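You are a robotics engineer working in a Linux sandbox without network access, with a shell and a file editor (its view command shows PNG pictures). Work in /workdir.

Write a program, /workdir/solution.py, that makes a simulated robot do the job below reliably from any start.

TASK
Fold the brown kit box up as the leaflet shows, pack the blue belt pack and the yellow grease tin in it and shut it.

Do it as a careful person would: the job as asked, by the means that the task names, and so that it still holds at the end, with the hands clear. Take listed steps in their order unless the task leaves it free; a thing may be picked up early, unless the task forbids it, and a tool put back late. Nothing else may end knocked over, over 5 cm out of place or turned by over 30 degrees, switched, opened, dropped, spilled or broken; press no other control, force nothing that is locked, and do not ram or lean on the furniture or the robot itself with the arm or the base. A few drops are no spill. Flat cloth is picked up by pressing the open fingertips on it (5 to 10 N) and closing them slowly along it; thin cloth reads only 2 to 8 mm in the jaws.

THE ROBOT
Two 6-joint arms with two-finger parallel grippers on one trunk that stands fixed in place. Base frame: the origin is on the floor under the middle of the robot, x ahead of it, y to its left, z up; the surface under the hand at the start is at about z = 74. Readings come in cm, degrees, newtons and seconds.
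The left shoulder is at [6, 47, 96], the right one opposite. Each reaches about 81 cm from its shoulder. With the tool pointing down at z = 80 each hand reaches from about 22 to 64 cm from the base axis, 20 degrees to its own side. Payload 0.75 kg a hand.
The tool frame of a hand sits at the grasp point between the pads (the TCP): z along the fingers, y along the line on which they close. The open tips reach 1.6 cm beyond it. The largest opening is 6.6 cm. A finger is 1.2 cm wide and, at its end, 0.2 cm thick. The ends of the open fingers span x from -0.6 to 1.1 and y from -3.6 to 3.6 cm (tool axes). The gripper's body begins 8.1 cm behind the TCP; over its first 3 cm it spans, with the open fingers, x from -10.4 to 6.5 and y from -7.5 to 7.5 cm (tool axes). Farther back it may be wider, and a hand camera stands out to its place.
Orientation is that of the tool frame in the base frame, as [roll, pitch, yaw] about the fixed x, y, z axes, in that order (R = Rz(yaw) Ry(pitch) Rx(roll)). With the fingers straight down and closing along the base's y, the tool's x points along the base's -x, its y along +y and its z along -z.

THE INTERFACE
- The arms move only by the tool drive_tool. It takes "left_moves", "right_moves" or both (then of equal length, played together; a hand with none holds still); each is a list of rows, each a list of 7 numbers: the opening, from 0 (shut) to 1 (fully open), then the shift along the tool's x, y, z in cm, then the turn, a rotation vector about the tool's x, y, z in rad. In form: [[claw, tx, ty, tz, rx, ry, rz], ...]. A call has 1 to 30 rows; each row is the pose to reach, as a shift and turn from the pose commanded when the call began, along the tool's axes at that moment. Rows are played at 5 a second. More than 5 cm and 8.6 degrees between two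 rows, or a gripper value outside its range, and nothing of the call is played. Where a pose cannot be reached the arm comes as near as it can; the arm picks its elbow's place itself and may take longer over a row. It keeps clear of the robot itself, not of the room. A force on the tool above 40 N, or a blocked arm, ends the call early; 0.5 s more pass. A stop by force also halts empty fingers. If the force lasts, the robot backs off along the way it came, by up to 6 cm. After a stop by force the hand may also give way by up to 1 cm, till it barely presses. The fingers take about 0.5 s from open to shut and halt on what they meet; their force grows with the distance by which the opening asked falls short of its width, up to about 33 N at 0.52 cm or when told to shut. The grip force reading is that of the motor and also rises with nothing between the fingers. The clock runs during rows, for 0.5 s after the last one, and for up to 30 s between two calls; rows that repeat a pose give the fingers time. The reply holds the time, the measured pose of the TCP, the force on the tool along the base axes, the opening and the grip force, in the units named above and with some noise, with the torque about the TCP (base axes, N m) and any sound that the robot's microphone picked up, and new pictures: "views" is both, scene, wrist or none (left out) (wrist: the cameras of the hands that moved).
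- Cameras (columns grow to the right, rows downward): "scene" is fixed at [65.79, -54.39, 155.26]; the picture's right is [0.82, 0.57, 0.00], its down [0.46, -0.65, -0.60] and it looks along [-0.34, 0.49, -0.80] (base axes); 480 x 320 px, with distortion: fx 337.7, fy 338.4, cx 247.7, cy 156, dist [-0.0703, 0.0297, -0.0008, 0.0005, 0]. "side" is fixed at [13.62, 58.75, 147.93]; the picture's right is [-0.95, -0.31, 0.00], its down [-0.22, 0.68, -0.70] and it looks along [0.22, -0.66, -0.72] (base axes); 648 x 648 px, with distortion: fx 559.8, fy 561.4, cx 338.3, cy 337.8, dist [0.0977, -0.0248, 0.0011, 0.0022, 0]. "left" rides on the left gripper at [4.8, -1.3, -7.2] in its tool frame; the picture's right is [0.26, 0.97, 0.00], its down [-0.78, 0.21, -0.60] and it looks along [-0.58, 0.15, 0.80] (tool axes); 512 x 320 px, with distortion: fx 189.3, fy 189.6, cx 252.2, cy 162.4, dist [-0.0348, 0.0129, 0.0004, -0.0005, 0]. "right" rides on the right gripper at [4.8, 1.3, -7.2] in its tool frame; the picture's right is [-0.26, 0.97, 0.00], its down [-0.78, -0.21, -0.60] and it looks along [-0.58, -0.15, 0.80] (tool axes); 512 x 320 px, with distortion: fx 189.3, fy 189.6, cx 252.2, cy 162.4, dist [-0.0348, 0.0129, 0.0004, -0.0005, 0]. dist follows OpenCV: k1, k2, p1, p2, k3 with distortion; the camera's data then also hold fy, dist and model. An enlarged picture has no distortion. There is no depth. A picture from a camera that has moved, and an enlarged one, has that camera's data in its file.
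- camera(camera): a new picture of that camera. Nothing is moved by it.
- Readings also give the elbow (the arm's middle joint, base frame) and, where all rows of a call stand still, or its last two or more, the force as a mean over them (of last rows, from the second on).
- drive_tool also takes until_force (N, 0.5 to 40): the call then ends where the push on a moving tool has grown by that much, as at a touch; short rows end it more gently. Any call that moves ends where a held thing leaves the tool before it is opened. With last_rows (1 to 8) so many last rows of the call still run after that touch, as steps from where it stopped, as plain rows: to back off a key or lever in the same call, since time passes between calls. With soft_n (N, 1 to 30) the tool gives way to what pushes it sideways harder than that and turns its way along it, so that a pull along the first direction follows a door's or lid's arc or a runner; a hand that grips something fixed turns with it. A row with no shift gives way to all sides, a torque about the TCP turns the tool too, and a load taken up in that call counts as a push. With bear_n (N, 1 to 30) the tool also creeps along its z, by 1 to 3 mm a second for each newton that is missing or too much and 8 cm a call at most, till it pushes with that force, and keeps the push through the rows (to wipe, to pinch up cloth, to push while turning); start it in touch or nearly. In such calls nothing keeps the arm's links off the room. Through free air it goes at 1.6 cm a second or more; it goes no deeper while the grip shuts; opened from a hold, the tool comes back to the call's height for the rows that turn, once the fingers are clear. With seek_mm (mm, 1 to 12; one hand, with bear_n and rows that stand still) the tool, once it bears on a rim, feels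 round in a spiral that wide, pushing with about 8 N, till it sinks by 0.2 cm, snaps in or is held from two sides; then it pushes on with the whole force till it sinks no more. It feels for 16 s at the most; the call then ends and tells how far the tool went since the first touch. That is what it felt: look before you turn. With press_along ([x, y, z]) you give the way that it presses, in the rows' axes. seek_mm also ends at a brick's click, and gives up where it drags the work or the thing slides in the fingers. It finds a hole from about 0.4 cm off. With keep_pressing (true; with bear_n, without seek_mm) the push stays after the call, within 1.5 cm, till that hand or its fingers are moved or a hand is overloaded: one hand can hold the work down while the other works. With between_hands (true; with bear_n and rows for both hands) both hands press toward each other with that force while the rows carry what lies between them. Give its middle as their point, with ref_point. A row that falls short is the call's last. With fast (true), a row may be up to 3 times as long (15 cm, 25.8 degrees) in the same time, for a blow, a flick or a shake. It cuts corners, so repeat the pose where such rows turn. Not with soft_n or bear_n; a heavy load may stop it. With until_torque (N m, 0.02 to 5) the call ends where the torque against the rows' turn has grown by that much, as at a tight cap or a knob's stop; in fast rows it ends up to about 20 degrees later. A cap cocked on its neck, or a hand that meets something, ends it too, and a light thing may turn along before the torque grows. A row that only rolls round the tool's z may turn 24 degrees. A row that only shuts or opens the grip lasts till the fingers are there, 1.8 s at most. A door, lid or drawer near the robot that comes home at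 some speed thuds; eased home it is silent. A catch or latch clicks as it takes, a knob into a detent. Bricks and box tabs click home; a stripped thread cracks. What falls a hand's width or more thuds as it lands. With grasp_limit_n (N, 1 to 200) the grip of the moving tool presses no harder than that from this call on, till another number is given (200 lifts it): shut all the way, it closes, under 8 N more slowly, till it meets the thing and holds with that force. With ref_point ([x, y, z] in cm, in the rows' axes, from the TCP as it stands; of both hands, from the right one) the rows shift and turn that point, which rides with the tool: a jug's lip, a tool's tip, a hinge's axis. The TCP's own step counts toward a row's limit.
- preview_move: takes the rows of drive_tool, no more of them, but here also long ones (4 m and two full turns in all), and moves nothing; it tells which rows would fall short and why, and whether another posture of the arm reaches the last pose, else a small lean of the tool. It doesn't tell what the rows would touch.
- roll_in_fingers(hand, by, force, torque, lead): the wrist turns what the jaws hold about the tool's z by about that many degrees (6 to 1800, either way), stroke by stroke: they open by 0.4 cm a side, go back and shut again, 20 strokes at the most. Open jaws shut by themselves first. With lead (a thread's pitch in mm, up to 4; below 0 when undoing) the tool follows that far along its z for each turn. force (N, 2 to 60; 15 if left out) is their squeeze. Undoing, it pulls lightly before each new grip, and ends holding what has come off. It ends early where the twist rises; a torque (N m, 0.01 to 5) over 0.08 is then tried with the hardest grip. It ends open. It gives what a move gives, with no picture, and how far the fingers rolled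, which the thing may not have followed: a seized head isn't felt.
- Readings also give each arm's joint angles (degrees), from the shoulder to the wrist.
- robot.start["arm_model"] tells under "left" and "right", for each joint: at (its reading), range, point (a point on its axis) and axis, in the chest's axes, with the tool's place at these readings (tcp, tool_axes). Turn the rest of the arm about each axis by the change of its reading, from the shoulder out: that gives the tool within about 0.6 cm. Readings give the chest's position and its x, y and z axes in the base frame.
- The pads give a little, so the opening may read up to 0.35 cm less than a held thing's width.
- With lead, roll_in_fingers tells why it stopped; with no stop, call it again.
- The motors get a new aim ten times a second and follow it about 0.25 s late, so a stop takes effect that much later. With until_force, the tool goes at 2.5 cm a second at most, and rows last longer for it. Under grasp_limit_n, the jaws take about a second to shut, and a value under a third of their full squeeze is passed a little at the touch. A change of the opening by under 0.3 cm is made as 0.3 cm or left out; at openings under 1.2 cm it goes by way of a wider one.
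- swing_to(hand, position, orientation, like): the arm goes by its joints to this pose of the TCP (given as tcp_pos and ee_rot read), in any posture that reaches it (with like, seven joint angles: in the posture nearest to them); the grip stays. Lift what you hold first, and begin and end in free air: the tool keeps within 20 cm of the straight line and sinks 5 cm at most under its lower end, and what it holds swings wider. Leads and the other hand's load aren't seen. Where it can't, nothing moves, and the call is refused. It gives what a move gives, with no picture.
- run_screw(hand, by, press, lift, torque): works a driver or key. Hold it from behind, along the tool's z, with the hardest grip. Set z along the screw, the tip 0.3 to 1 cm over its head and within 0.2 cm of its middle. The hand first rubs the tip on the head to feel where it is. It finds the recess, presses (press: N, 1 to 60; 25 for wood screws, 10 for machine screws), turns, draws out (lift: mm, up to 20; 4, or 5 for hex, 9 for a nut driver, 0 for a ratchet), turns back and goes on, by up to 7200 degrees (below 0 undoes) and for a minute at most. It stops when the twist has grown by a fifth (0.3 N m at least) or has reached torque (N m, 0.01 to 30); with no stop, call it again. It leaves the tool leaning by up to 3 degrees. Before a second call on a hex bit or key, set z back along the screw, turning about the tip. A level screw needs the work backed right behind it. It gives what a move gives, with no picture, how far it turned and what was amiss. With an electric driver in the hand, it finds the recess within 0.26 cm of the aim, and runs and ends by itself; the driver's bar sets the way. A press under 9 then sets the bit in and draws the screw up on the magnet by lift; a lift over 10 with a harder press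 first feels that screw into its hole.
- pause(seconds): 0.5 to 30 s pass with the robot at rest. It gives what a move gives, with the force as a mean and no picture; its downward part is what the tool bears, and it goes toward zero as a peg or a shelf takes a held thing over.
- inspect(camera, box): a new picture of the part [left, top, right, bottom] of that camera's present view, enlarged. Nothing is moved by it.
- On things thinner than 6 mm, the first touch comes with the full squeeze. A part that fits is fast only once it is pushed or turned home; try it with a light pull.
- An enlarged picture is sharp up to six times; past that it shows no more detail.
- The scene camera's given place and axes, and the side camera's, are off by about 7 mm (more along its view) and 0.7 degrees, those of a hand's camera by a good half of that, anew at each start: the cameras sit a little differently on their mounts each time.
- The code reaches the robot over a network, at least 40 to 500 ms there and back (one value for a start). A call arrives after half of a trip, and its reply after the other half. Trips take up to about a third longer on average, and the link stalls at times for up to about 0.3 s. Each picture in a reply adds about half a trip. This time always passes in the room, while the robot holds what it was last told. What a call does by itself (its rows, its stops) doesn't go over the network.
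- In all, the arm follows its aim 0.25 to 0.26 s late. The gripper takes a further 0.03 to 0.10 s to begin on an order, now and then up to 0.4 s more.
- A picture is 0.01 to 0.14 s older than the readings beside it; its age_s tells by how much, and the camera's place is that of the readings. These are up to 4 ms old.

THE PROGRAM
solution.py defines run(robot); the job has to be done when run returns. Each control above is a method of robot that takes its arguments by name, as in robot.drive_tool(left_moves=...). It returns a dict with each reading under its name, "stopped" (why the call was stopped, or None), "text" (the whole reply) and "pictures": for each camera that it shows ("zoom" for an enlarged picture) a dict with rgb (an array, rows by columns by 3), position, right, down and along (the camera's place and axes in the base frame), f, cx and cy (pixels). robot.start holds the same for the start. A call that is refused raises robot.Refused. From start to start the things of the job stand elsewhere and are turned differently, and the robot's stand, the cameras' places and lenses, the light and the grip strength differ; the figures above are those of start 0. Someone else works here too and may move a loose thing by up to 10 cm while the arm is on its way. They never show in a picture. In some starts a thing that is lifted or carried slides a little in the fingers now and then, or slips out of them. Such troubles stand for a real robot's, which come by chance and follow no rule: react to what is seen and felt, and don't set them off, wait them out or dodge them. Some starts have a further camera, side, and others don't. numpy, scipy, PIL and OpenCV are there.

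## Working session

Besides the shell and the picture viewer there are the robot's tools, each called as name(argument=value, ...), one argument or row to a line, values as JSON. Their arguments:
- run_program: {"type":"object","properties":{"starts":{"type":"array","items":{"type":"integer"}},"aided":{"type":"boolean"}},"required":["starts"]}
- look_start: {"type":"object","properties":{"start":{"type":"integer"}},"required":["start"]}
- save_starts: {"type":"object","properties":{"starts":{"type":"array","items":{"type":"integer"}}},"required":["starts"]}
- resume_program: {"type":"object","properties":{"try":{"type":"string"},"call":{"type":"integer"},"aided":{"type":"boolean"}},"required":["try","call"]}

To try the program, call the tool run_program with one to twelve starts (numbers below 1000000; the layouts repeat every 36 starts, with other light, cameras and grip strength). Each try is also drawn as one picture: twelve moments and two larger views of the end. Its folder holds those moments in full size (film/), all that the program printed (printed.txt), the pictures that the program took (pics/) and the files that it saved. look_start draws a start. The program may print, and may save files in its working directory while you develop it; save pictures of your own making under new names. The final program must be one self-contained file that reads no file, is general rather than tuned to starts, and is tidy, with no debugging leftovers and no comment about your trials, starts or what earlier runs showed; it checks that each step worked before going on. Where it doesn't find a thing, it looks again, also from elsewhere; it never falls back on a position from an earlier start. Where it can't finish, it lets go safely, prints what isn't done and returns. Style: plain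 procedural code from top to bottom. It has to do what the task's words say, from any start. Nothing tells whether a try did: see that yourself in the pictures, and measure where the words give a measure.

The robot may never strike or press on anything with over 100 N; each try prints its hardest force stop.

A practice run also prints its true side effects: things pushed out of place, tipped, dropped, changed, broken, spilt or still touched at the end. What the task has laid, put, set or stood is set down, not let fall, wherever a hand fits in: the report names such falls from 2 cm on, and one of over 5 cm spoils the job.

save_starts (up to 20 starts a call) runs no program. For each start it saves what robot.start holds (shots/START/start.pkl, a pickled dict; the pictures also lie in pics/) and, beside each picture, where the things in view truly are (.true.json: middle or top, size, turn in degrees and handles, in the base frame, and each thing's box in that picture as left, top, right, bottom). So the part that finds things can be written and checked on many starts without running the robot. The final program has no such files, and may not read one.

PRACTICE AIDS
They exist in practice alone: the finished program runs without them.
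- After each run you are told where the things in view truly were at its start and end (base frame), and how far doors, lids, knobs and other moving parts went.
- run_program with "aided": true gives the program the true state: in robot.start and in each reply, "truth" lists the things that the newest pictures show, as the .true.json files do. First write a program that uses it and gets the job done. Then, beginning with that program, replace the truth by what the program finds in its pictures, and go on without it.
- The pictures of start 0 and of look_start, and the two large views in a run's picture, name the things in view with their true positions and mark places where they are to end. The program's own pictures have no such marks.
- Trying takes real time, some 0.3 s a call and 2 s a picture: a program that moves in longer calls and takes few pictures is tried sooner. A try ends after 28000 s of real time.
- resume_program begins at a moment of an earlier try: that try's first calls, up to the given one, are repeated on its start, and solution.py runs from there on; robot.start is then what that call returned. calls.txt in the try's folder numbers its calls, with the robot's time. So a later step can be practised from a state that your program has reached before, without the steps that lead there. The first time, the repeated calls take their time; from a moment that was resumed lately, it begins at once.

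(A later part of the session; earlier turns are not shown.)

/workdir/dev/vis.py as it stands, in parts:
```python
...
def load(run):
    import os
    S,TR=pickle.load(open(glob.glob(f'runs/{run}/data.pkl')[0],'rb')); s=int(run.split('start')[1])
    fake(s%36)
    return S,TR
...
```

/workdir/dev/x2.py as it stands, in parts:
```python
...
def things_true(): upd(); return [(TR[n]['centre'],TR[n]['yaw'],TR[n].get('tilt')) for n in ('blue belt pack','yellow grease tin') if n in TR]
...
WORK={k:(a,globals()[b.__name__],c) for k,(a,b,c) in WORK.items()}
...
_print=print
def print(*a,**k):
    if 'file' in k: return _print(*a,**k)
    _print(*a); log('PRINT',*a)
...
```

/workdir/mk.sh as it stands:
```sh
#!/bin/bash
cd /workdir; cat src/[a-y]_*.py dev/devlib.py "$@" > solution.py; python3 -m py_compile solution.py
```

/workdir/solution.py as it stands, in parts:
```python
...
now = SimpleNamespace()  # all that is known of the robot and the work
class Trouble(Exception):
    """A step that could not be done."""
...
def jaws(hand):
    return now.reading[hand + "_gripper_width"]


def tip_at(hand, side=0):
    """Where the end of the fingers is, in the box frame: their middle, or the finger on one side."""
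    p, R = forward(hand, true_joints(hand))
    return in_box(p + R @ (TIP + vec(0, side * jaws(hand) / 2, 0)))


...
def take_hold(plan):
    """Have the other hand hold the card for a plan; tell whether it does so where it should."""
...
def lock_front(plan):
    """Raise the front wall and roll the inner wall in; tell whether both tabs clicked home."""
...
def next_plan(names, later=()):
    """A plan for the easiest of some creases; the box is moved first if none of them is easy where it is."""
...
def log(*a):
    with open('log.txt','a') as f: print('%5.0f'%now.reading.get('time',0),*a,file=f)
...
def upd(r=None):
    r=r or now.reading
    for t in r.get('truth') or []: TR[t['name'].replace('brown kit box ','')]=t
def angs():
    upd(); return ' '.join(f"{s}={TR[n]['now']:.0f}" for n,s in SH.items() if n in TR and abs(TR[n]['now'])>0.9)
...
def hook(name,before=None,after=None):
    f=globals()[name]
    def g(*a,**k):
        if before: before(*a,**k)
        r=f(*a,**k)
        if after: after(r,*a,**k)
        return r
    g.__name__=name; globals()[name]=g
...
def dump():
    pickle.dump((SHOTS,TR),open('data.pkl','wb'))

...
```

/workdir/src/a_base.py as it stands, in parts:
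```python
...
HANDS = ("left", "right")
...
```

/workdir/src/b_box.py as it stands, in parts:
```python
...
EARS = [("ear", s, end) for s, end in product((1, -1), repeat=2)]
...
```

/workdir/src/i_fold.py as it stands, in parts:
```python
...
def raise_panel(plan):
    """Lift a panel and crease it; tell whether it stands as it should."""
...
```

```bash
cd /workdir && sed -n 1,92p old/src1/g_fold.py | grep -v '^$' | cut -c1-170; sed -n '121,175p' old/src1/g_fold.py | grep -v '^$'| cut -c1-170; grep -l "click" runs/0[23]*/log.txt; cat runs/033*/log.txt | sed 's/LS=.*RB=[0-9?]* //' | cut -c1-130 | head -50
```

```text
# ---------------------------------------------------------------- folding
PRISE_FORCE = 12
def along_edge(out, skew, flip, lean):
    """Axes for a hand whose fingers close across an edge: tilted along it by skew, and outward by lean."""
    skew, lean = np.radians([skew, lean])
    down = -np.sin(lean) * out - np.cos(lean) * UP
    return frame(np.cos(skew) * down + np.sin(skew) * cross(UP, out), flip * (np.sin(lean) * UP - np.cos(lean) * out))
def spoke(out, angle):
    return out * np.cos(np.radians(angle)) + UP * np.sin(np.radians(angle))
def width_of(name):
    panel = PANELS[name]
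    return ((panel.outline - panel.pivot[:2]) @ panel.out[:2]).max()
def attitudes(name, shifts, leans):
    """Places along a crease and attitudes of the hand: a cost, the place, the axes and the outer finger."""
    panel = PANELS[name]
    for shift, skew, lean, side in product(shifts, (0, 12, -12, 24, -24, 36, -36, 48, -48), leans, (1, -1)):
        R = along_edge(panel.out, skew, -side, lean)
        root = panel.pivot * (1, 1, 0) + shift * panel.axis + UP * tip_drop(R)
        yield abs(skew) / 120 + abs(lean - leans[0]) / 40 + abs(shift) / 15, root, R, side
def prise_ways(name, shifts, run_up=0.8):
    out, width = PANELS[name].out, width_of(name)
    for cost, root, R, side in attitudes(name, shifts, (7, 14)):
        yield cost, [stop(root + out * (width + run_up) + 0.3 * UP, R, 1, side, bends={}),
                     stop(root + out * (width + 0.8), R, 1, side, -2.5 * UP),
                     stop(root + out * width, R, 1, side, -6 * out - 2 * UP),
                     stop(root + width * spoke(out, 20), R, 1, side, -PRISE_FORCE * out, {name: 20}),
                     stop(root + width * spoke(out, 60), R, 1, side, bends={name: 60})]
def prise_once(hand, name, stops, top):
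    """Press a fingertip against a flat panel's cut edge and lift it by friction; tell how high it got."""
    out, width, R, side = PANELS[name].out, width_of(name), stops[0].R, stops[0].side
    holder = OTHER[hand]
    approach(hand, stops[0], 1.2)
    follow(hand, stops[:3], 0.5)
    root = in_box(tip_at(hand, side)) - width * out
    reached = 0
    for angles in ([0], [4, 8, 12, 16], range(21, 37, 5), range(42, top + 1, 6)):
        arc = [stop(root + width * spoke(out, a), R, 1, side,
                    -PRISE_FORCE * np.interp(a, (45, 75), (1, 0.3)) * spoke(out, 0.9 * a)
                    + (min(a / 4, 3.5) - (a == 0)) * spoke(out, a + 90)) for a in angles]
        counter = 0.5 * PRISE_FORCE * out * np.cos(np.radians(angles[-1]))
        if not play({hand: line(hand, [in_world(s) for s in arc], 0.6), holder: bearing(holder, counter)}, rest=0):
            raise Trouble("a hand was stopped: " + now.reading["stopped"])
        here = in_box(tip_at(hand, side))
        along, high = (here - root) @ out, (here - root)[2]
        upd(); log('   prise',angles[-1],here-root,round(np.hypot(along,high)-width,2),angs())
        if np.hypot(along, high) < width - 1:
            break
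        reached = np.degrees(np.arctan2(high, along))
    clear = stops[0].tip + 0.2 * out + UP * (high + 0.3)
    back = [in_world(stop(p, R, 1, side)) for p in (here + 0.3 * (clear - here), clear)]
    play({hand: line(hand, back), holder: bearing(holder)}, rest=0)
    return reached
def prise(name, ways, places, top=48):
    plan = set_up(ways, places); told(plan); sync()
    for _ in range(6):
        if prise_once(plan.hand, name, plan.stops, top) > 0.7 * top:
            sync(); ang('prised')
            return
        sync()
    raise Trouble("a panel can't be lifted")
def crease_ways(name, shifts, most):
    """Get a finger under a lifted panel and turn it well past upright, so that it springs back to about there."""
    out, width = PANELS[name].out, width_of(name)
    for cost, root, R, side in attitudes(name, shifts, (10, 0, 22)):
        def at(radius, angle, rise, push=(0, 0, 0), bends=None):
            return stop(root + radius * spoke(out, angle) + UP * rise, R, 1, side, push, bends)
        stops = [at(width + 0.9, 0, 0.35, bends={})]
        stops += [at(width, a, -1.4, -3 * out, {name: a} if a == 90 else None) for a in range(20, 91, 14)]
        stops += [at(width - 1.6, a, 0.6 * np.sin(np.radians(a - 90)), a / 30 * spoke(out, a + 90),
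                     {name: a} if a == most else None) for a in np.linspace(90, most, 6)[1:]]
        stops[-1].wait = 4
        yield cost, stops + [at(width, most - 25, 0.6), at(width, 115, 2.2, bends={name: 90})]
def roll_ways():
    """Turn the inner wall over the ears with one finger while the other backs the front wall; then squeeze."""
    out = vec(0, -1, 0)
    for skew, flip in product((0, 12, -12, 24, -24), (1, -1)):
        def at(y, z, lean, width, push=(0, 0), bends=None):
            R = along_edge(out, skew, flip, lean)
            return stop((0, y, z + tip_drop(R)), R, width / OPENING, flip, (0, *push),
                        bends and dict(zip(("front", "top", "inner"), bends)))
        yield abs(skew) / 60, [
            at(-15.5, 1.0, 28, 0, bends=(30, 30, 30)), at(-12.5, 1.2, 28, 0), at(-10.8, 2.6, 28, 0, (3, 1)),
            at(-9.0, 3.8, 28, 0, (4, 1)),
            at(-8.0, 5.4, 28, 0, (5, 0), (90, 12, 12)),
            at(-8.0, 6.8, 28, 0, (4, 0)), at(-7.0, 7.8, 25, 5.4, (3, 0)), at(-5.4, 8.0, 25, 5.4, (2, -1)),
            at(-3.9, 7.2, 25, 5.4, (2, -2)), at(-3.2, 5.8, 25, 5.2, (3, -3), (90, 45, 45)),
            at(-3.5, 4.0, 14, 4.5, (2, -3)), at(-4.3, 2.6, 0, 3.5, (0, -2)), at(-5.6, 1.8, 0, 2.2),
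            at(-6.9, 1.5, 0, 0.9, bends=(90, 90, 90)), at(-7.1, 1.5, 0, 0.5), at(-6.3, 1.5, 0, 2.2),
            at(-6.3, 7, 0, 2.2, bends=(90, 90, 90))]
FLOOR_PLACES = [(x, y, 0) for x in (-6, -4, -2, 0, 2, 4, 6) for y in (-6, -3, 0, 3, 6)]
LID_PLACES = [(x, y, 0) for x in (-6, -4, -2, 0, 2, 4, 6) for y in (16.5, 19, 22, 25)]
runs/035_start25/log.txt
[40.5   1.2   0.06]
want [ 0.   -5.    2.04] off [0.28 0.29 0.42] w 3.04 0.9 [] FW=88 WT=82 IW=65
want [ 0.   -5.    0.64] off [0.32 0.1  0.53] w 2.78 1.5 [] FW=88 WT=88 IW=70
want [ 0.   -5.7   0.64] off [0.3  0.29 0.45] w 2.21 4.8 [] FW=88 WT=87 IW=77
want [ 0.   -6.3   0.64] off [0.32 0.44 0.5 ] w 1.76 7.5 [] FW=88 WT=77 IW=92
want [ 0.   -6.6   0.64] off [0.31 0.39 0.55] w 1.34 9.3 [] FW=88 WT=71 IW=103
want [ 0.   -6.8   0.64] off [0.28 0.35 0.55] w 1.12 5.8 [] FW=88 WT=70 IW=107
want [ 0.   -7.3   0.64] off [0.28 0.59 0.53] w 0.83 30.4 [] FW=88 WT=70 IW=110
want [ 0.   -7.3   0.64] off [0.26 0.58 0.55] w 0.83 30.1 [] FW=88 WT=70 IW=110
want [ 0.   -6.3   0.64] off [0.24 0.26 0.52] w 2.24 0.0 [] FW=88 WT=70 IW=109
want [ 0.   -6.3   7.04] off [0.09 0.16 0.01] w 2.24 0.0 [] FW=88 WT=70 IW=109
['stopped', 'text', 'time', 'left_tcp_pos', 'left_ee_rot', 'left_force', 'left_mean force', 'left_ft_torque', 'left_gripper_width'
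```

```bash
cd /workdir && head -5 runs/047_start3/calls.txt | cut -c1-200; cat >> dev/x2.py <<'EOF'
import copy,base64
def _ck(*a):
    st={k:v for k,v in vars(now).items() if k not in ('robot','reading')}
    pickle.dump(st,open('ck_%.1f.pkl'%now.reading['time'],'wb'))
hook('next_plan',before=_ck); hook('pack',before=_ck)
VERBOSE=set(); INOP=[None]
_follow=follow
def some(keys): return ' '.join(w for w in angs().split() if w.split('=')[0] in keys.split())
def heard(): return re.findall('heard:.*',now.reading['text'])
def follow(hand,stops,pace=0.8,**o):
    if INOP[0] is None: return _follow(hand,stops,pace,**o)
    for i,s in enumerate(stops):
        _follow(hand,[s],pace,**{**o,'rest':o.get('rest',1) if i==len(stops)-1 else 0})
        log('    ',hand[0],s.tip,'off',tip_at(hand,s.side)-s.tip,'w %.1f'%jaws(hand),some(INOP[0]),*heard())
def verbose(fn,keys,cond=lambda p:True):
    def b(p,*a):
        if cond(p): upd(now.robot.camera(camera='scene')); INOP[0]=keys
    hook(fn,before=b,after=lambda *a: INOP.__setitem__(0,None))
    global WORK; WORK={k:(a,globals()[b.__name__],c) for k,(a,b,c) in WORK.items()}
def restore(robot,blob):
    vars(now).update(pickle.loads(base64.b64decode(blob))); now.robot=robot; now.reading=robot.start
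EOF
cat > rs.py <<'EOF'
#!/usr/bin/env python3
# rs.py run time extra.py : builds solution.py that restores the checkpoint and calls exp()
import sys,glob,base64,pickle,subprocess,re
run,t=sys.argv[1],float(sys.argv[2])
f=min(glob.glob(f'runs/{run}/ck_*.pkl'),key=lambda f:abs(float(f.split('ck_')[1][:-4])-t)); T=float(f.split('ck_')[1][:-4])
st=pickle.load(open(f,'rb'))
for a in st['arm'].values(): a.camera.cam={**a.camera.cam,'rgb':a.camera.cam['rgb'][...,:0]}; a.camera.cam.pop('truth',None)
open('v/resume.py','w').write('''
def run(robot):
    restore(robot,%r)
    try: exp()
    except Exception: log(traceback.format_exc())
    finally: log('END',angs(),things_true()); dump()
'''%base64.b64encode(pickle.dumps(st)))
subprocess.run(['./mk.sh','dev/x2.py','v/resume.py']+sys.argv[3:])
L=open(f'runs/{run}/calls.txt').read().split('\n')
print(T,[l[:60] for l in L if any(abs(float(x)-T)<0.16 for x in re.findall(r'\d+\.\d+',l[:60]))])
EOF
chmod +x rs.py; cat > dev/y1.py <<'EOF'
verbose('raise_panel','FW WT IW',lambda p:p.job.name=='top'); verbose('lock_front','LS RS FW WT IW')
def _stop(r,plan): raise Trouble('stop here')
_fold=fold
def fold(names,later=()):
    if names==['front']:
        plan=next_plan(names); take_hold(plan) and lock_front(plan); raise Trouble('end')
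    _fold(names,later)
EOF
./mk.sh dev/x2.py dev/y1.py
```

```text
1 0.9 s swing_to
2 1.9 s swing_to
3 5.0 s drive_tool
4 6.6 s drive_tool
5 8.7 s drive_tool
```

run_program(
  starts=[25,3,32],
  aided=true,
)

```text
start 25: the program ran to its end; ended at 583 s after 312 calls; force stops 0; side effects: none; picture: runs/048_start25/film.png
truly, at the start (base frame, cm): brown kit box middle [39.1, 0.1, 74.1], turned 5.0 degrees; blue belt pack middle [40.2, -23.3, 75.0], turned -13.0 degrees; brown kit box inside top [39.1, 0.2, 74.3], turned 5.0 degrees; yellow grease tin middle [42.7, -32.7, 75.0], turned 32.0 degrees; brown kit box back wall middle [38.2, 10.3, 74.1], turned to -0.0 degrees (shut 90.0, open 0.0); brown kit box left side middle [27.4, -1.0, 74.1], turned to 0.0 degrees (shut 90.0, open 0.0); brown kit box left back ear middle [26.4, 9.2, 74.1], turned to 0.0 degrees (shut 90.0, open 0.0); brown kit box front wall middle [40.1, -10.2, 74.1], turned to -0.0 degrees (shut 90.0, open 0.0); brown kit box lid middle [37.3, 20.1, 74.1], turned to 0.0 degrees (shut 90.0, open 0.0); brown kit box right side middle [50.9, 1.2, 74.1], turned to 0.0 degrees (shut 90.0, open 0.0); brown kit box right back ear middle [49.9, 11.4, 74.1], turned to 0.0 degrees (shut 90.0, open 0.0); brown kit box left front ear middle [28.3, -11.2, 74.1], turned to -0.0 degrees (shut 90.0, open 0.0); brown kit box left lid wing middle [26.5, 19.4, 74.1], turned to 0.0 degrees (shut 90.0, open 0.0); brown kit box wall top middle [40.4, -13.2, 74.1], turned to -0.0 degrees (shut 90.0, open 0.0); brown kit box inner wall middle [40.6, -16.1, 74.1], turned to -0.0 degrees (shut 90.0, open 0.0); brown kit box right lid wing middle [47.9, 21.4, 74.1], turned to 0.0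 degrees (shut 90.0, open 0.0)
truly, at the end (base frame, cm): brown kit box middle [37.6, 14.5, 74.1], turned 7.0 degrees; blue belt pack middle [40.2, -23.3, 75.0], turned -13.0 degrees; brown kit box inside top [37.6, 14.7, 74.3], turned 7.0 degrees; yellow grease tin middle [42.7, -32.7, 75.0], turned 32.0 degrees; brown kit box left lid wing middle [24.5, 33.5, 74.2], turned to 0.1 degrees (shut 90.0, open 0.0); brown kit box lid middle [35.2, 34.5, 74.1], turned to -0.0 degrees (shut 90.0, open 0.0); brown kit box left back ear middle [30.2, 21.4, 77.1], turned to 82.5 degrees (shut 90.0, open 0.0); brown kit box lid flap middle [34.1, 43.8, 74.2], turned to 0.0 degrees (shut 90.0, open 0.0); brown kit box back wall middle [36.3, 24.8, 74.1], turned to 0.0 degrees (shut 90.0, open 0.0); brown kit box right back ear middle [43.7, 23.1, 77.5], turned to 81.2 degrees (shut 90.0, open 0.0); brown kit box right lid wing middle [45.8, 36.1, 74.2], turned to 0.0 degrees (shut 90.0, open 0.0); brown kit box left side middle [28.2, 13.4, 76.8], turned to 83.8 degrees (shut 90.0, open 0.0); brown kit box right side middle [47.4, 15.7, 76.7], turned to 74.4 degrees (shut 90.0, open 0.0); brown kit box left front ear middle [32.0, 6.0, 77.1], turned to 81.5 degrees (shut 90.0, open 0.0); brown kit box right front ear middle [45.7, 7.3, 77.5], turned to 73.5 degrees (shut 90.0, open 0.0); brown kit box front wall middle [38.8, 4.3, 74.1], turned to 0.0 degrees (shut 90.0, open 0.0)
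truly, parts that move: brown kit box back wall turns from 90 (shut) to 0 (open) degrees: -0 at the start, -0.1 to 0.1 on the way, 0 at the end; brown kit box left side turns from 90 (shut) to 0 (open) degrees: 0 at the start, 0 to 146.8 on the way, 83.8 at the end; brown kit box left back ear turns from 90 (shut) to 0 (open) degrees: 0 at the start, -27.9 to 147.5 on the way, 82.5 at the end; brown kit box front wall turns from 90 (shut) to 0 (open) degrees: -0 at the start, -0 to 9.5 on the way, 0 at the end; brown kit box lid turns from 90 (shut) to 0 (open) degrees: 0 at the start, -0.2 to 0.1 on the way, -0 at the end; brown kit box right side turns from 90 (shut) to 0 (open) degrees: 0 at the start, 0 to 143.1 on the way, 74.4 at the end; brown kit box right back ear turns from 90 (shut) to 0 (open) degrees: 0 at the start, -18.4 to 144.5 on the way, 81.2 at the end; brown kit box left front ear turns from 90 (shut) to 0 (open) degrees: -0 at the start, -27.9 to 149.9 on the way, 81.5 at the end
Stopped, since the top won't fold. Not done: creasing the inner wall, locking the front wall, raising the lid's wings and flap, packing, shutting the lid.

start 3: the program ran to its end; ended at 554 s after 231 calls; force stops 1, the hardest at 40 N; side effects: none; picture: runs/048_start3/film.png
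truly, at the start (base frame, cm): brown kit box middle [39.1, 1.7, 74.1], turned 22.0 degrees; blue belt pack middle [39.9, -28.1, 75.0], turned -62.0 degrees; brown kit box inside top [39.0, 1.9, 74.3], turned 22.0 degrees; yellow grease tin middle [59.2, -22.9, 75.0], turned 170.0 degrees; brown kit box left back ear middle [24.3, 6.8, 74.1], turned to 0.0 degrees (shut 90.0, open 0.0); brown kit box back wall middle [35.2, 11.3, 74.1], turned to -0.0 degrees (shut 90.0, open 0.0); brown kit box left side middle [28.1, -2.7, 74.1], turned to 0.0 degrees (shut 90.0, open 0.0); brown kit box inner wall middle [45.2, -13.3, 74.1], turned to -0.0 degrees (shut 90.0, open 0.0); brown kit box left front ear middle [32.0, -12.2, 74.1], turned to -0.0 degrees (shut 90.0, open 0.0); brown kit box left lid wing middle [21.4, 16.6, 74.1], turned to 0.0 degrees (shut 90.0, open 0.0); brown kit box wall top middle [44.1, -10.6, 74.1], turned to -0.0 degrees (shut 90.0, open 0.0); brown kit box lid middle [31.5, 20.4, 74.1], turned to -0.0 degrees (shut 90.0, open 0.0); brown kit box front wall middle [43.0, -7.8, 74.1], turned to -0.0 degrees (shut 90.0, open 0.0); brown kit box right back ear middle [46.1, 15.7, 74.1], turned to 0.0 degrees (shut 90.0, open 0.0); brown kit box right side middle [50.0, 6.2, 74.1], turned to -0.0 degrees (shut 90.0, open 0.0); brown kit box right lid wing middle [41.3, 24.7, 74.1], turned to 0.0 degrees (shut 90.0, open 0.0)
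truly, at the end (base frame, cm): brown kit box middle [38.0, -0.9, 74.1], turned 4.0 degrees; blue belt pack middle [39.9, -28.1, 75.0], turned -62.0 degrees; brown kit box inside top [38.0, -0.8, 74.3], turned 4.0 degrees; yellow grease tin middle [59.2, -22.9, 75.0], turned 170.0 degrees; brown kit box lid flap middle [35.9, 28.5, 74.2], turned to 0.1 degrees (shut 90.0, open 0.0); brown kit box inner wall middle [39.1, -15.4, 78.2], turned to 3.2 degrees (shut 90.0, open 0.0); brown kit box left lid wing middle [25.9, 18.7, 74.2], turned to 0.4 degrees (shut 90.0, open 0.0); brown kit box lid middle [36.6, 19.2, 74.2], turned to -0.1 degrees (shut 90.0, open 0.0); brown kit box wall top middle [39.0, -13.9, 75.6], turned to 44.5 degrees (shut 90.0, open 0.0); brown kit box right lid wing middle [47.3, 20.2, 74.2], turned to 0.3 degrees (shut 90.0, open 0.0); brown kit box left front ear middle [31.9, -9.0, 77.3], turned to 83.4 degrees (shut 90.0, open 0.0); brown kit box front wall middle [38.8, -11.2, 74.7], turned to 12.8 degrees (shut 90.0, open 0.0); brown kit box left back ear middle [30.7, 6.3, 77.3], turned to 82.5 degrees (shut 90.0, open 0.0); brown kit box back wall middle [37.3, 9.4, 74.2], turned to 0.1 degrees (shut 90.0, open 0.0); brown kit box right front ear middle [45.6, -8.1, 77.5], turned to 82.4 degrees (shut 90.0, open 0.0); brown kit box right back ear middle [44.6, 7.4, 77.5], turned to 80.3 degrees (shut 90.0, open 0.0)
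truly, parts that move: brown kit box left back ear turns from 90 (shut) to 0 (open) degrees: 0 at the start, -28.3 to 146 on the way, 82.5 at the end; brown kit box back wall turns from 90 (shut) to 0 (open) degrees: -0 at the start, -0.2 to 0.3 on the way, 0.1 at the end; brown kit box left side turns from 90 (shut) to 0 (open) degrees: 0 at the start, 0 to 147.1 on the way, 80 at the end; brown kit box inner wall turns from 90 (shut) to 0 (open) degrees: -0 at the start, -0.1 to 17 on the way, 3.2 at the end; brown kit box left front ear turns from 90 (shut) to 0 (open) degrees: -0 at the start, -28.4 to 151.2 on the way, 83.4 at the end; brown kit box left lid wing turns from 90 (shut) to 0 (open) degrees: 0 at the start, 0 to 0.5 on the way, 0.4 at the end; brown kit box wall top turns from 90 (shut) to 0 (open) degrees: -0 at the start, -0.3 to 92 on the way, 44.5 at the end; brown kit box lid turns from 90 (shut) to 0 (open) degrees: -0 at the start, -0.3 to 0.1 on the way, -0.1 at the end
Stopped, since a hand was stopped in row 5 (right hand): the force on the tool passed its limit at 40 N (the readings are from after the stop); the commanded pose is now the measured one. Not done: locking the front wall, raising the lid's wings and flap, packing, shutting the lid.

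start 32: the program ran to its end; ended at 261 s after 117 calls; force stops 0; side effects: none; picture: runs/048_start32/film.png
truly, at the start (base frame, cm): brown kit box middle [34.8, 1.3, 74.1], turned 15.0 degrees; blue belt pack middle [35.4, -36.8, 75.0], turned 112.0 degrees; brown kit box inside top [34.8, 1.4, 74.3], turned 15.0 degrees; yellow grease tin middle [40.2, -22.2, 75.0], turned 121.0 degrees; brown kit box left side middle [23.4, -1.7, 74.1], turned to 0.0 degrees (shut 90.0, open 0.0); brown kit box left back ear middle [20.8, 8.2, 74.1], turned to 0.0 degrees (shut 90.0, open 0.0); brown kit box back wall middle [32.2, 11.3, 74.1], turned to -0.0 degrees (shut 90.0, open 0.0); brown kit box inner wall middle [39.0, -14.4, 74.1], turned to -0.0 degrees (shut 90.0, open 0.0); brown kit box left front ear middle [26.1, -11.7, 74.1], turned to -0.0 degrees (shut 90.0, open 0.0); brown kit box front wall middle [37.5, -8.7, 74.1], turned to -0.0 degrees (shut 90.0, open 0.0); brown kit box wall top middle [38.3, -11.6, 74.1], turned to -0.0 degrees (shut 90.0, open 0.0); brown kit box right side middle [46.3, 4.3, 74.1], turned to 0.0 degrees (shut 90.0, open 0.0); brown kit box left lid wing middle [19.3, 18.3, 74.1], turned to 0.0 degrees (shut 90.0, open 0.0); brown kit box lid middle [29.7, 20.7, 74.1], turned to 0.0 degrees (shut 90.0, open 0.0); brown kit box right back ear middle [43.6, 14.2, 74.1], turned to 0.0 degrees (shut 90.0, open 0.0); brown kit box right front ear middle [48.9, -5.6, 74.1], turned to -0.0 degrees (shut 90.0, open 0.0)
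truly, at the end (base frame, cm): brown kit box middle [38.5, 4.3, 74.1], turned 13.0 degrees; blue belt pack middle [35.4, -36.8, 75.0], turned 112.0 degrees; brown kit box inside top [38.5, 4.5, 74.3], turned 13.0 degrees; yellow grease tin middle [40.2, -22.2, 75.0], turned 121.0 degrees; brown kit box lid flap middle [31.9, 33.0, 74.2], turned to 0.2 degrees (shut 90.0, open 0.0); brown kit box lid middle [34.0, 23.9, 74.2], turned to -0.0 degrees (shut 90.0, open 0.0); brown kit box left lid wing middle [23.5, 21.8, 74.2], turned to 0.2 degrees (shut 90.0, open 0.0); brown kit box right lid wing middle [44.4, 26.7, 74.2], turned to 0.2 degrees (shut 90.0, open 0.0); brown kit box back wall middle [36.2, 14.4, 74.2], turned to 0.0 degrees (shut 90.0, open 0.0); brown kit box right back ear middle [45.9, 16.6, 76.7], turned to -5.5 degrees (shut 90.0, open 0.0); brown kit box left back ear middle [24.7, 11.7, 74.2], turned to 0.0 degrees (shut 90.0, open 0.0); brown kit box right side middle [48.0, 6.5, 76.8], turned to 78.6 degrees (shut 90.0, open 0.0); brown kit box left front ear middle [29.3, -8.3, 74.2], turned to 0.1 degrees (shut 90.0, open 0.0); brown kit box left side middle [27.0, 1.7, 74.2], turned to 0.1 degrees (shut 90.0, open 0.0)
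truly, parts that move: brown kit box left side turns from 90 (shut) to 0 (open) degrees: 0 at the start, 0 to 0.1 on the way, 0.1 at the end; brown kit box left back ear turns from 90 (shut) to 0 (open) degrees: 0 at the start, 0 to 0.1 on the way, 0 at the end; brown kit box back wall turns from 90 (shut) to 0 (open) degrees: -0 at the start, -0.3 to 0.1 on the way, 0 at the end; brown kit box inner wall turns from 90 (shut) to 0 (open) degrees: -0 at the start, -0 to -0 on the way, -0 at the end; brown kit box left front ear turns from 90 (shut) to 0 (open) degrees: -0 at the start, -0 to 0.1 on the way, 0.1 at the end; brown kit box front wall turns from 90 (shut) to 0 (open) degrees: -0 at the start, -0 to 0.1 on the way, 0.1 at the end; brown kit box wall top turns from 90 (shut) to 0 (open) degrees: -0 at the start, -0 to 0.6 on the way, 0.6 at the end; brown kit box right side turns from 90 (shut) to 0 (open) degrees: 0 at the start, 0 to 143.4 on the way, 78.6 at the end
Trying again, since the right arm was held up on its way
Stopped, since the right arm was held up on its way. Not done: raising the sides, turning the ears in, creasing the inner wall, locking the front wall, raising the lid's wings and flap, packing, shutting the lid.
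The right hand stays where it is, since the right arm was held up on its way.
```

```bash
cd /workdir && for d in runs/048*; do echo == $d; sed -n '/PLAN top/,$p' $d/log.txt | cut -c1-130 | sed 's/  */ /g'; done
```

```text
== runs/048_start25
 368 PLAN top right 0.1 [ 0. -19.65 0.35] [ 0. 0.12 -0.99] -1 hold [0. 5.5 0.63] [-0.14 -0.67 -0.73] cpu 21
 372 r [ 0. -19.65 0.35] off [ 0.08 -0.03 0.03] w 6.6 
 373 r [ 0. -19.65 0.05] off [ 0. -0.05 0.09] w 6.6 
 374 r [ 0. -18.85 0.05] off [0.06 0.23 0.1 ] w 6.6 
 378 prise 0
 379 r [ 0. -19.65 0.35] off [0.05 0.06 0.02] w 6.6 
 380 r [ 0. -19.65 0.05] off [0.22 0.17 0.09] w 6.6 
 381 r [ 0. -18.85 0.05] off [-0.44 1.54 0.09] w 6.6 
 385 prise 0
 386 r [ 0. -19.65 0.35] off [-0.03 -0.05 -0.04] w 6.6 
 387 r [ 0. -19.65 0.05] off [0.15 0.03 0.11] w 6.6 
 388 r [ 0. -18.85 0.05] off [-0.59 1.47 0.12] w 6.6 
 392 prise 0
 396 FAILED top | true LS=77 RS=76 LF=81 RF=74 LB=82 RB=82 | mine LS=77 RS=77 LF=83 RF=74 LB=88 RB=83 | [40.13 4.48 9.2 ] ([39.
 396 PLAN top right -0.1 [ 0. -19.65 0.35] [ 0. 0.12 -0.99] -1 hold [0. 5.5 0.63] [-0.14 -0.67 -0.73] cpu 23
 401 r [ 0. -19.65 0.35] off [ 0.03 0.03 -0.07] w 6.6 
 402 r [ 0. -19.65 0.05] off [0.04 0.01 0.07] w 6.6 
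 403 r [ 0. -18.85 0.05] off [-0.51 1.18 0.06] w 6.6 
 407 prise 0
 408 r [ 0. -19.65 0.35] off [0.15 0.02 0.15] w 6.6 
 409 r [ 0. -19.65 0.05] off [0.12 0.05 0.07] w 6.6 
 410 r [ 0. -18.85 0.05] off [-0.6 1.54 0.13] w 6.6 
 414 prise 0
 416 r [ 0. -19.65 0.35] off [0.16 0.04 0.04] w 6.6 
 416 r [ 0. -19.65 0.05] off [0.21 0.1 0.09] w 6.6 
 418 r [ 0. -18.85 0.05] off [-0.53 1.44 0.14] w 6.6 
 422 prise 0
 427 FAILED top | true LS=77 RS=75 LF=81 RF=74 LB=82 RB=98 | mine LS=76 RS=78 LF=83 RF=73 LB=88 RB=83 | [39.71 7.37 5.56] ([39.
 427 PLAN top right -0.1 [ 0. -19.65 0.48] [ 0.21 0.12 -0.97] -1 hold [0. 5.5 0.63] [-0.14 -0.67 -0.73] cpu 24
 434 r [ 0. -19.65 0.48] off [-0.07 -0.05 -0.11] w 6.6 
 435 r [ 0. -19.65 0.18] off [-0.04 -0.07 0.06] w 6.6 
 436 r [ 0. -18.85 0.18] off [-0.55 1.18 0.1 ] w 6.6 
 440 prise 0
 441 r [ 0. -19.65 0.48] off [0.15 0.03 0.07] w 6.6 
 442 r [ 0. -19.65 0.18] off [0.23 0.06 0.08] w 6.6 
 443 r [ 0. -18.85 0.18] off [-0.61 1.31 0.16] w 6.6 
 447 prise 0
 449 r [ 0. -19.65 0.48] off [ 0.11 0.04 -0.02] w 6.6 
 450 r [ 0. -19.65 0.18] off [0.11 0.03 0.07] w 6.6 
 451 r [ 0. -18.85 0.18] off [-0.71 1.47 0.08] w 6.6 
 455 prise 0
 458 FAILED top | true LS=77 RS=75 LF=81 RF=74 LB=82 RB=107 | mine LS=76 RS=78 LF=83 RF=73 LB=88 RB=83 | [40.19 9.41 1.8 ] ([39
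 458 PLAN top right 0.0 [ 0. -19.65 0.48] [ 0.21 0.12 -0.97] -1 hold [0. 5.5 0.63] [-0.14 -0.67 -0.73] cpu 25
 462 r [ 0. -19.65 0.48] off [ 0.08 -0.07 -0.03] w 6.6 
 463 r [ 0. -19.65 0.18] off [ 0.06 -0.15 0.06] w 6.6 
 464 r [ 0. -18.85 0.18] off [-0.34 0.68 0.19] w 6.6 
 468 prise 0
 469 r [ 0. -19.65 0.48] off [0.08 0.08 0.05] w 6.6 
 470 r [ 0. -19.65 0.18] off [0.15 0.13 0.07] w 6.6 
 471 r [ 0. -18.85 0.18] off [-0.6 1.19 0.19] w 6.6 
 475 prise 0
 477 r [ 0. -19.65 0.48] off [ 0.11 -0.01 0.11] w 6.6 
 478 r [ 0. -19.65 0.18] off [ 0.09 -0.07 0.03] w 6.6 
 479 r [ 0. -18.85 0.18] off [-0.72 1.25 0.21] w 6.6 
 483 prise 0
 485 FAILED top | true LS=76 RS=74 LF=81 RF=74 LB=82 RB=82 | mine LS=75 RS=77 LF=83 RF=73 LB=88 RB=83 | [41.2 10.68 0.26] ([40.
 485 PLAN top right 0.2 [ 0. -19.65 0.6 ] [ 0.41 0.11 -0.91] -1 hold [0. 5.5 0.63] [-0.14 -0.67 -0.73] cpu 26
 490 r [ 0. -19.65 0.6 ] off [ 0.04 -0.21 -0. ] w 6.6 
 491 r [ 0. -19.65 0.3 ] off [ 0.08 -0.21 0.06] w 6.6 
 492 r [ 0. -18.85 0.3 ] off [-0.04 0.42 0.04] w 6.6 
 499 prise 79
 501 r [ 0. -19.75 0.66] off [0.06 0.09 0.02] w 6.6 
 502 r [ 0. -18.54 0.69] off [-0.3 0.75 0.24] w 6.6 
 503 r [ 0. -17.96 1.82] off [-0.24 0.8 0.32] w 6.6 
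 504 r [ 0. -17.13 2.78] off [-0.22 0.75 0.3 ] w 6.6 
 505 r [ 0. -16.09 3.51] off [-0.36 0.75 0.24] w 6.6 
 506 r [ 0. -14.9 3.96] off [-0.32 0.84 0.24] w 6.6 
 506 r [ 0. -13.64 4.12] off [-0.34 0.78 0.26] w 6.6 
 507 r [ 0. -13.26 3.96] off [-0.31 0.84 0.23] w 6.6 
 508 r [ 0. -12.89 3.96] off [-0.3 0.76 0.11] w 6.6 
 509 r [ 0. -12.52 3.92] off [-0.33 0.71 0.14] w 6.6 
 510 r [ 0. -12.17 3.85] off [-0.33 0.7 0.09] w 6.6 
 511 r [ 0. -11.84 3.73] off [-0.45 0.61 -0.02] w 6.6 
 516 r [ 0. -13.19 6.1 ] off [-0.1 0.27 -0.17] w 6.6 
 517 r [ 0. -13.19 7.7 ] off [-0.01 0.26 -0. ] w 6.6 
 519 FAILED top | true LS=90 RS=74 LF=81 RF=74 LB=119 RB=81 | mine LS=75 RS=76 LF=83 RF=72 LB=88 RB=83 WT=16 | [39.94 12.36 5.36
 519 PLAN top right 0.5 [ 0. -19.65 0.49] [ 0.21 0.24 -0.95] -1 hold [0. 5.5 0.63] [-0.14 -0.67 -0.73] cpu 27
 523 r [ 0. -19.75 0.55] off [ 0.06 0.06 -0.04] w 6.6 
 524 r [ 0. -18.54 0.58] off [-0.18 0.73 0.24] w 6.6 
 525 r [ 0. -17.96 1.71] off [-0.1 0.66 0.34] w 6.6 
 526 r [ 0. -17.13 2.67] off [-0.16 0.7 0.3 ] w 6.6 
 527 r [ 0. -16.09 3.4 ] off [-0.12 0.7 0.33] w 6.6 
 528 r [ 0. -14.9 3.85] off [-0.14 0.76 0.3 ] w 6.6 
 529 r [ 0. -13.64 4.01] off [-0.25 0.79 0.3 ] w 6.6 
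 530 r [ 0. -13.26 3.85] off [-0.28 0.79 0.22] w 6.6 
 531 r [ 0. -12.89 3.85] off [-0.36 0.67 0.19] w 6.6 
 531 r [ 0. -12.52 3.82] off [-0.36 0.69 0.08] w 6.6 
 532 r [ 0. -12.17 3.74] off [-0.47 0.63 -0.04] w 6.6 
 533 r [ 0. -11.84 3.62] off [-0.42 0.68 -0.04] w 6.6 
 538 r [ 0. -13.19 5.99] off [ 0.03 0.21 -0.08] w 6.6 
 539 r [ 0. -13.19 7.59] off [-0. 0.17 -0.03] w 6.6 
 542 FAILED top | true LS=89 RS=74 LF=81 RF=74 LB=116 RB=81 | mine LS=84 RS=76 LF=83 RF=72 LB=88 RB=83 | [39.92 12.33 4.93] ([39
 542 PLAN top right 0.3 [ 0. -19.65 0.6 ] [ 0.41 0.11 -0.91] -1 hold [0. 5.5 0.63] [-0.14 -0.67 -0.73] cpu 29
 547 r [ 0. -19.65 0.6 ] off [ 0.08 -0.01 -0.04] w 6.6 
 547 r [ 0. -19.65 0.3 ] off [0.16 0.04 0.04] w 6.6 
 549 r [ 0. -18.85 0.3 ] off [-0.06 0.39 0.09] w 6.6 
 552 prise 0
 554 r [ 0. -19.65 0.6 ] off [0.24 0.09 0.07] w 6.6 
 555 r [ 0. -19.65 0.3 ] off [0.32 0.23 0.08] w 6.6 
 556 r [ 0. -18.85 0.3 ] off [-0.86 1.74 0.15] w 6.6 
 560 prise 0
 562 r [ 0. -19.65 0.6 ] off [ 0.13 -0.04 0.19] w 6.6 
 563 r [ 0. -19.65 0.3 ] off [0.16 0.01 0.05] w 6.6 
 564 r [ 0. -18.85 0.3 ] off [-0.77 1.6 0.3 ] w 6.6 
 568 prise 0
 571 FAILED top | true LS=88 RS=74 LF=82 RF=74 LB=136 RB=81 | mine LS=87 RS=76 LF=83 RF=72 LB=88 RB=83 | [37.91 15.17 7.39] ([37
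 571 PRINT Stopped, since the top won't fold. Not done: creasing the inner wall, locking the front wall, raising the lid's wings 
 583 END LS=84 RS=74 LF=82 RF=74 LB=82 RB=81 [([40.2, -23.3, 75.0], -13.0, 0), ([42.7, -32.7, 75.0], 32.0, 0)]
== runs/048_start3
 447 PLAN top right -0.0 [ 0. -19.65 0.35] [ 0. 0.12 -0.99] -1 hold [0. 5.5 0.63] [-0.14 -0.67 -0.73] cpu 28
 454 r [ 0. -19.65 0.35] off [-0.02 0.09 -0.07] w 6.6 
 456 r [ 0. -19.65 0.05] off [-0.12 -0.04 -0.22] w 6.6 
 457 r [ 0. -18.85 0.05] off [-0.19 0.22 -0.15] w 6.6 
 462 prise 13
 465 r [ 0. -19.65 0.35] off [-0.18 -0.11 -0.08] w 6.6 
 466 r [ 0. -19.65 0.05] off [-0.22 -0.14 -0.29] w 6.6 
 467 r [ 0. -18.85 0.05] off [-0.05 0.25 -0.09] w 6.6 
 471 prise 0
 473 r [ 0. -19.65 0.35] off [-0.01 -0.05 -0.06] w 6.6 WT=1
 474 r [ 0. -19.65 0.05] off [ 0.2 0.14 -0.08] w 6.6 WT=1
 476 r [ 0. -18.85 0.05] off [-0.23 0.24 -0.18] w 6.6 WT=1
 487 prise 72
 489 r [ 0. -19.75 0.41] off [-0.12 0.13 0.01] w 6.6 WT=18 IW=3
 490 r [ 0. -18.54 0.44] off [-0.2 0.39 0.1 ] w 6.6 WT=18 IW=3
 492 r [ 0. -17.96 1.57] off [-0.05 0.21 0.03] w 6.6 FW=3 WT=20 IW=5
 493 r [ 0. -17.13 2.53] off [-0.02 -0.13 -0.07] w 6.6 FW=4 WT=26 IW=7
 494 r [ 0. -16.09 3.26] off [ 0.19 -0.14 0.12] w 6.6 FW=6 WT=34 IW=11
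 496 r [ 0. -14.9 3.71] off [ 0.28 -0.3 0.1 ] w 6.6 FW=8 WT=40 IW=14
 497 r [ 0. -13.64 3.87] off [ 0.29 -0.39 -0. ] w 6.6 FW=10 WT=50 IW=14
 498 r [ 0. -13.26 3.71] off [ 0.34 -0.48 -0.01] w 6.6 FW=10 WT=53 IW=14
 499 r [ 0. -12.89 3.71] off [ 0.34 -0.58 -0.01] w 6.6 FW=10 WT=58 IW=14
 500 r [ 0. -12.52 3.68] off [ 0.34 -0.6 -0.07] w 6.6 FW=8 WT=67 IW=14
 501 r [ 0. -12.17 3.6 ] off [ 0.31 -0.59 -0.11] w 6.6 FW=7 WT=75 IW=14
 502 r [ 0. -11.84 3.48] off [ 0.33 -0.59 -0.09] w 6.6 FW=6 WT=83 IW=14
 509 r [ 0. -13.19 5.85] off [ 0.21 -0.02 -0.12] w 6.6 FW=7 WT=73 IW=7
 510 r [ 0. -13.19 7.45] off [ 0.25 -0. -0.08] w 6.6 WT=50 IW=4
 515 DONE top | true LS=80 RS=74 LF=83 RF=83 LB=82 RB=80 WT=50 IW=4 | mine LS=80 RS=75 LF=83 RF=83 LB=83 RB=83 WT=55 | [37.08 -0.
 515 PLAN front right -0.1 [ 0. -17.96 0.35] [ 0. 0.12 -0.99] -1 hold [0. 5.5 0.63] [-0.14 -0.67 -0.73] cpu 30
 522 r [ 0. -17.96 0.35] off [ 0.05 0.08 -0.02] w 6.6 LS=80 RS=74 WT=50 IW=4
 525 r [ 0. -13.76 0.05] off [ 0.05 -0.36 -0.25] w 6.6 LS=80 RS=74 FW=2 WT=60 IW=5
 526 r [ 0. -12.96 0.05] off [-0. -0.24 -0.14] w 6.6 LS=80 RS=74 FW=2 WT=69 IW=6
 537 prise 70
 539 r [ 0. -15.5 1.09] off [-0.05 0.85 1.21] w 0.2 LS=80 RS=74 WT=46 IW=11
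 542 PRINT Stopped, since a hand was stopped in row 5 (right hand): the force on the tool passed its limit at 40 N (the readings 
 554 END LS=80 RS=74 LF=83 RF=82 LB=82 RB=80 FW=13 WT=44 IW=3 [([39.9, -28.1, 75.0], -62.0, 0), ([59.2, -22.9, 75.0], 170.0, 0)]
== runs/048_start32
```

```bash
cd /workdir && cut -c1-200 runs/048_start32/log.txt; tail -22 runs/048_start32/calls.txt | cut -c1-150 | tr '\n' ';'; ls runs/048_start32/film
```

```text
  116 leaflet [58.22 -1.47 74.  ] edge [1.   0.02 0.  ] 17.5 [array([ 35.24, -37.25, 111.21]), array([ 40.29, -22.58,   8.08])]
  116 PLAN s+ left 1.7 [15.3  0.   0.6] [-0.11 -0.41 -0.91] 1 hold [-6.   -2.    0.69] [ 0.    0.68 -0.73] cpu 12
  148   prise 52
  165 DONE s+ | true RS=81 RF=-6 RB=-6 | mine RS=81 RF=-5 RB=-6 | [34.93  1.39 15.73] ([34.6, 1.7], 17.0, 0)
  165 SLIDE [34.93  1.39 15.73] -> [39.  4. 12.]
  208 drag [39.  4. 12.] got [38.81  4.2  12.08] ([38.5, 4.4], 13.0, 0) [array([ 6. , 22.5]), array([ -6. , -10.3])]
  208 PLAN s- right 1.7 [-15.3    0.     0.48] [ 0.12  0.21 -0.97] 1 hold [6.   2.   0.48] [-0.14 -0.48 -0.87] cpu 30
  241   prise 49
  250 PRINT Trying again, since the right arm was held up on its way
  252 PRINT Stopped, since the right arm was held up on its way. Not done: raising the sides, turning the ears in, creasing the inner wall, locking the front wall, raising the lid's wings and flap, pa
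  261 PRINT The right hand stays where it is, since the right arm was held up on its way.
  261 END RS=79 RF=-6 RB=-6 [([35.4, -36.8, 75.0], 112.0, 0), ([40.2, -22.2, 75.0], 121.0, 0)]
96 227.2 s drive_tool;97 228.8 s drive_tool;98 230.5 s drive_tool;99 231.9 s drive_tool;100 233.2 s drive_tool;101 234.5 s drive_tool;102 235.7 s drive_tool;103 237.0 s drive_tool;104 238.2 s drive_tool;105 239.5 s drive_tool;106 241.1 s drive_tool;107 242.0 s drive_tool;108 242.9 s drive_tool;109 243.7 s drive_tool;110 244.6 s drive_tool;111 245.4 s drive_tool;112 247.9 s drive_tool;113 250.4 s drive_tool;114 252.2 s drive_tool;115 254.3 s drive_tool;116 257.5 s drive_tool;117 261.4 s drive_tool;00_0s.png
01_20s.png
02_35s.png
03_61s.png
04_74s.png
05_95s.png
06_112s.png
07_144s.png
08_165s.png
09_205s.png
10_229s.png
11_261s.png
```

View /workdir/runs/048_start32/film.png

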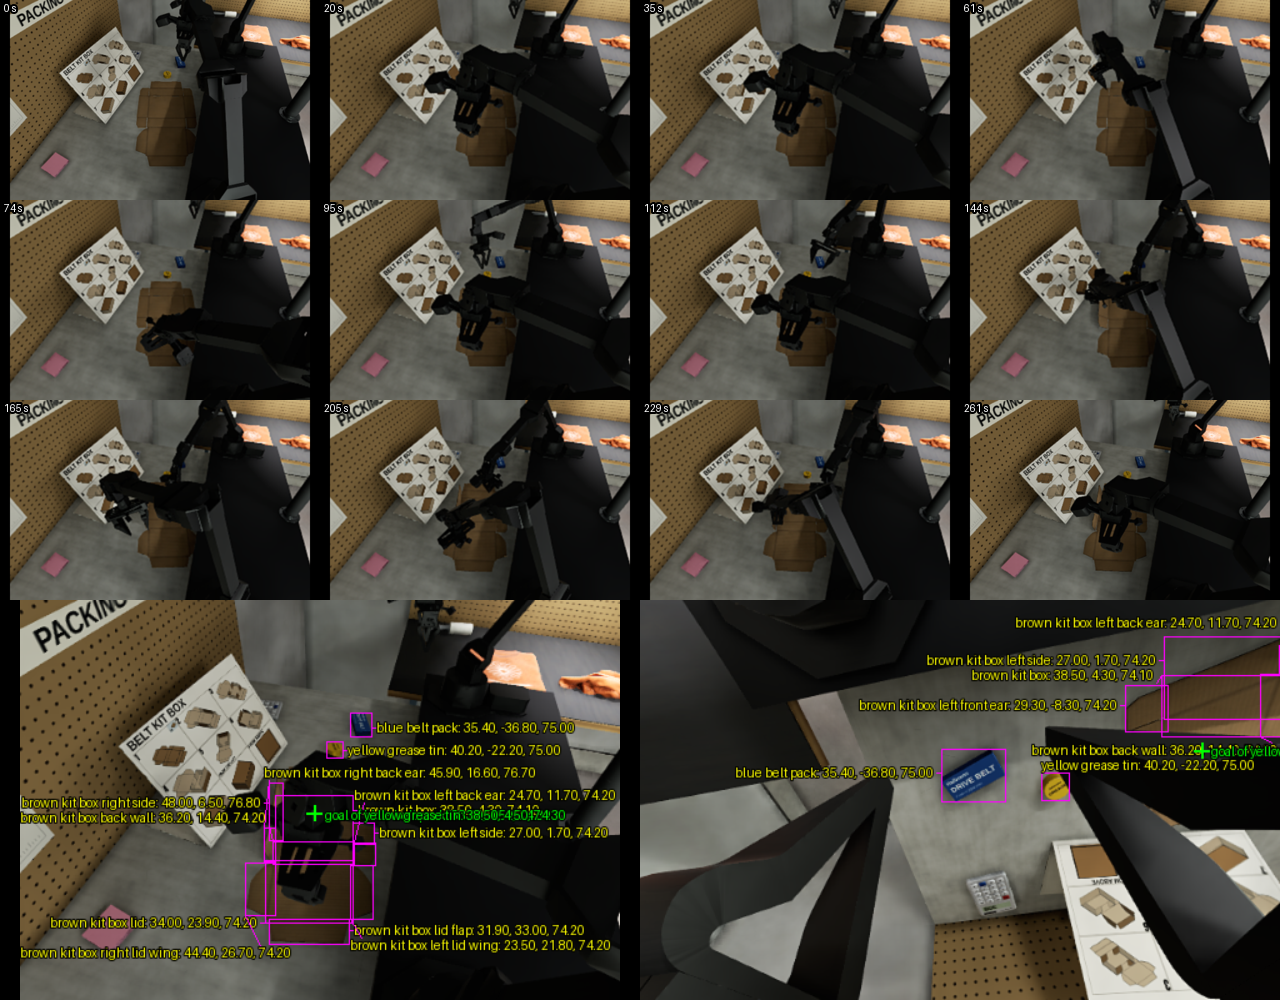

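```bash
cd /workdir && cat >> dev/x2.py <<'EOF'
class Spy:
    def __init__(s,r): s.r=r; s.Refused=r.Refused; s.start=r.start
    def __getattr__(s,n):
        def f(*a,**k):
            r=getattr(s.r,n)(*a,**k)
            if n!='camera':
                with open('texts.txt','a') as o: _print('%.1f'%r['time'],n,{h:len(k.get(h+'_moves',[])) for h in HANDS},r['text'].split('time')[0].replace('\n',' | '),*[(r[h+'_joint angles'],r[h+'_force']) for h in HANDS],file=o)
            return r
        return f
_run2=run
def run(robot): _run2(Spy(robot))
EOF
sed -i 's/now.robot=robot; now.reading=robot.start$/now.robot=Spy(robot); now.reading=robot.start/' dev/x2.py
cat > dev/y2.py <<'EOF'
def exp():
    plan=next_plan([('side',-1)],EARS+['top','front']); take_hold(plan) and raise_panel(plan)
EOF
./rs.py 048_start32 165 dev/y2.py
```

```text
164.7 ['75 164.7 s drive_tool']
```

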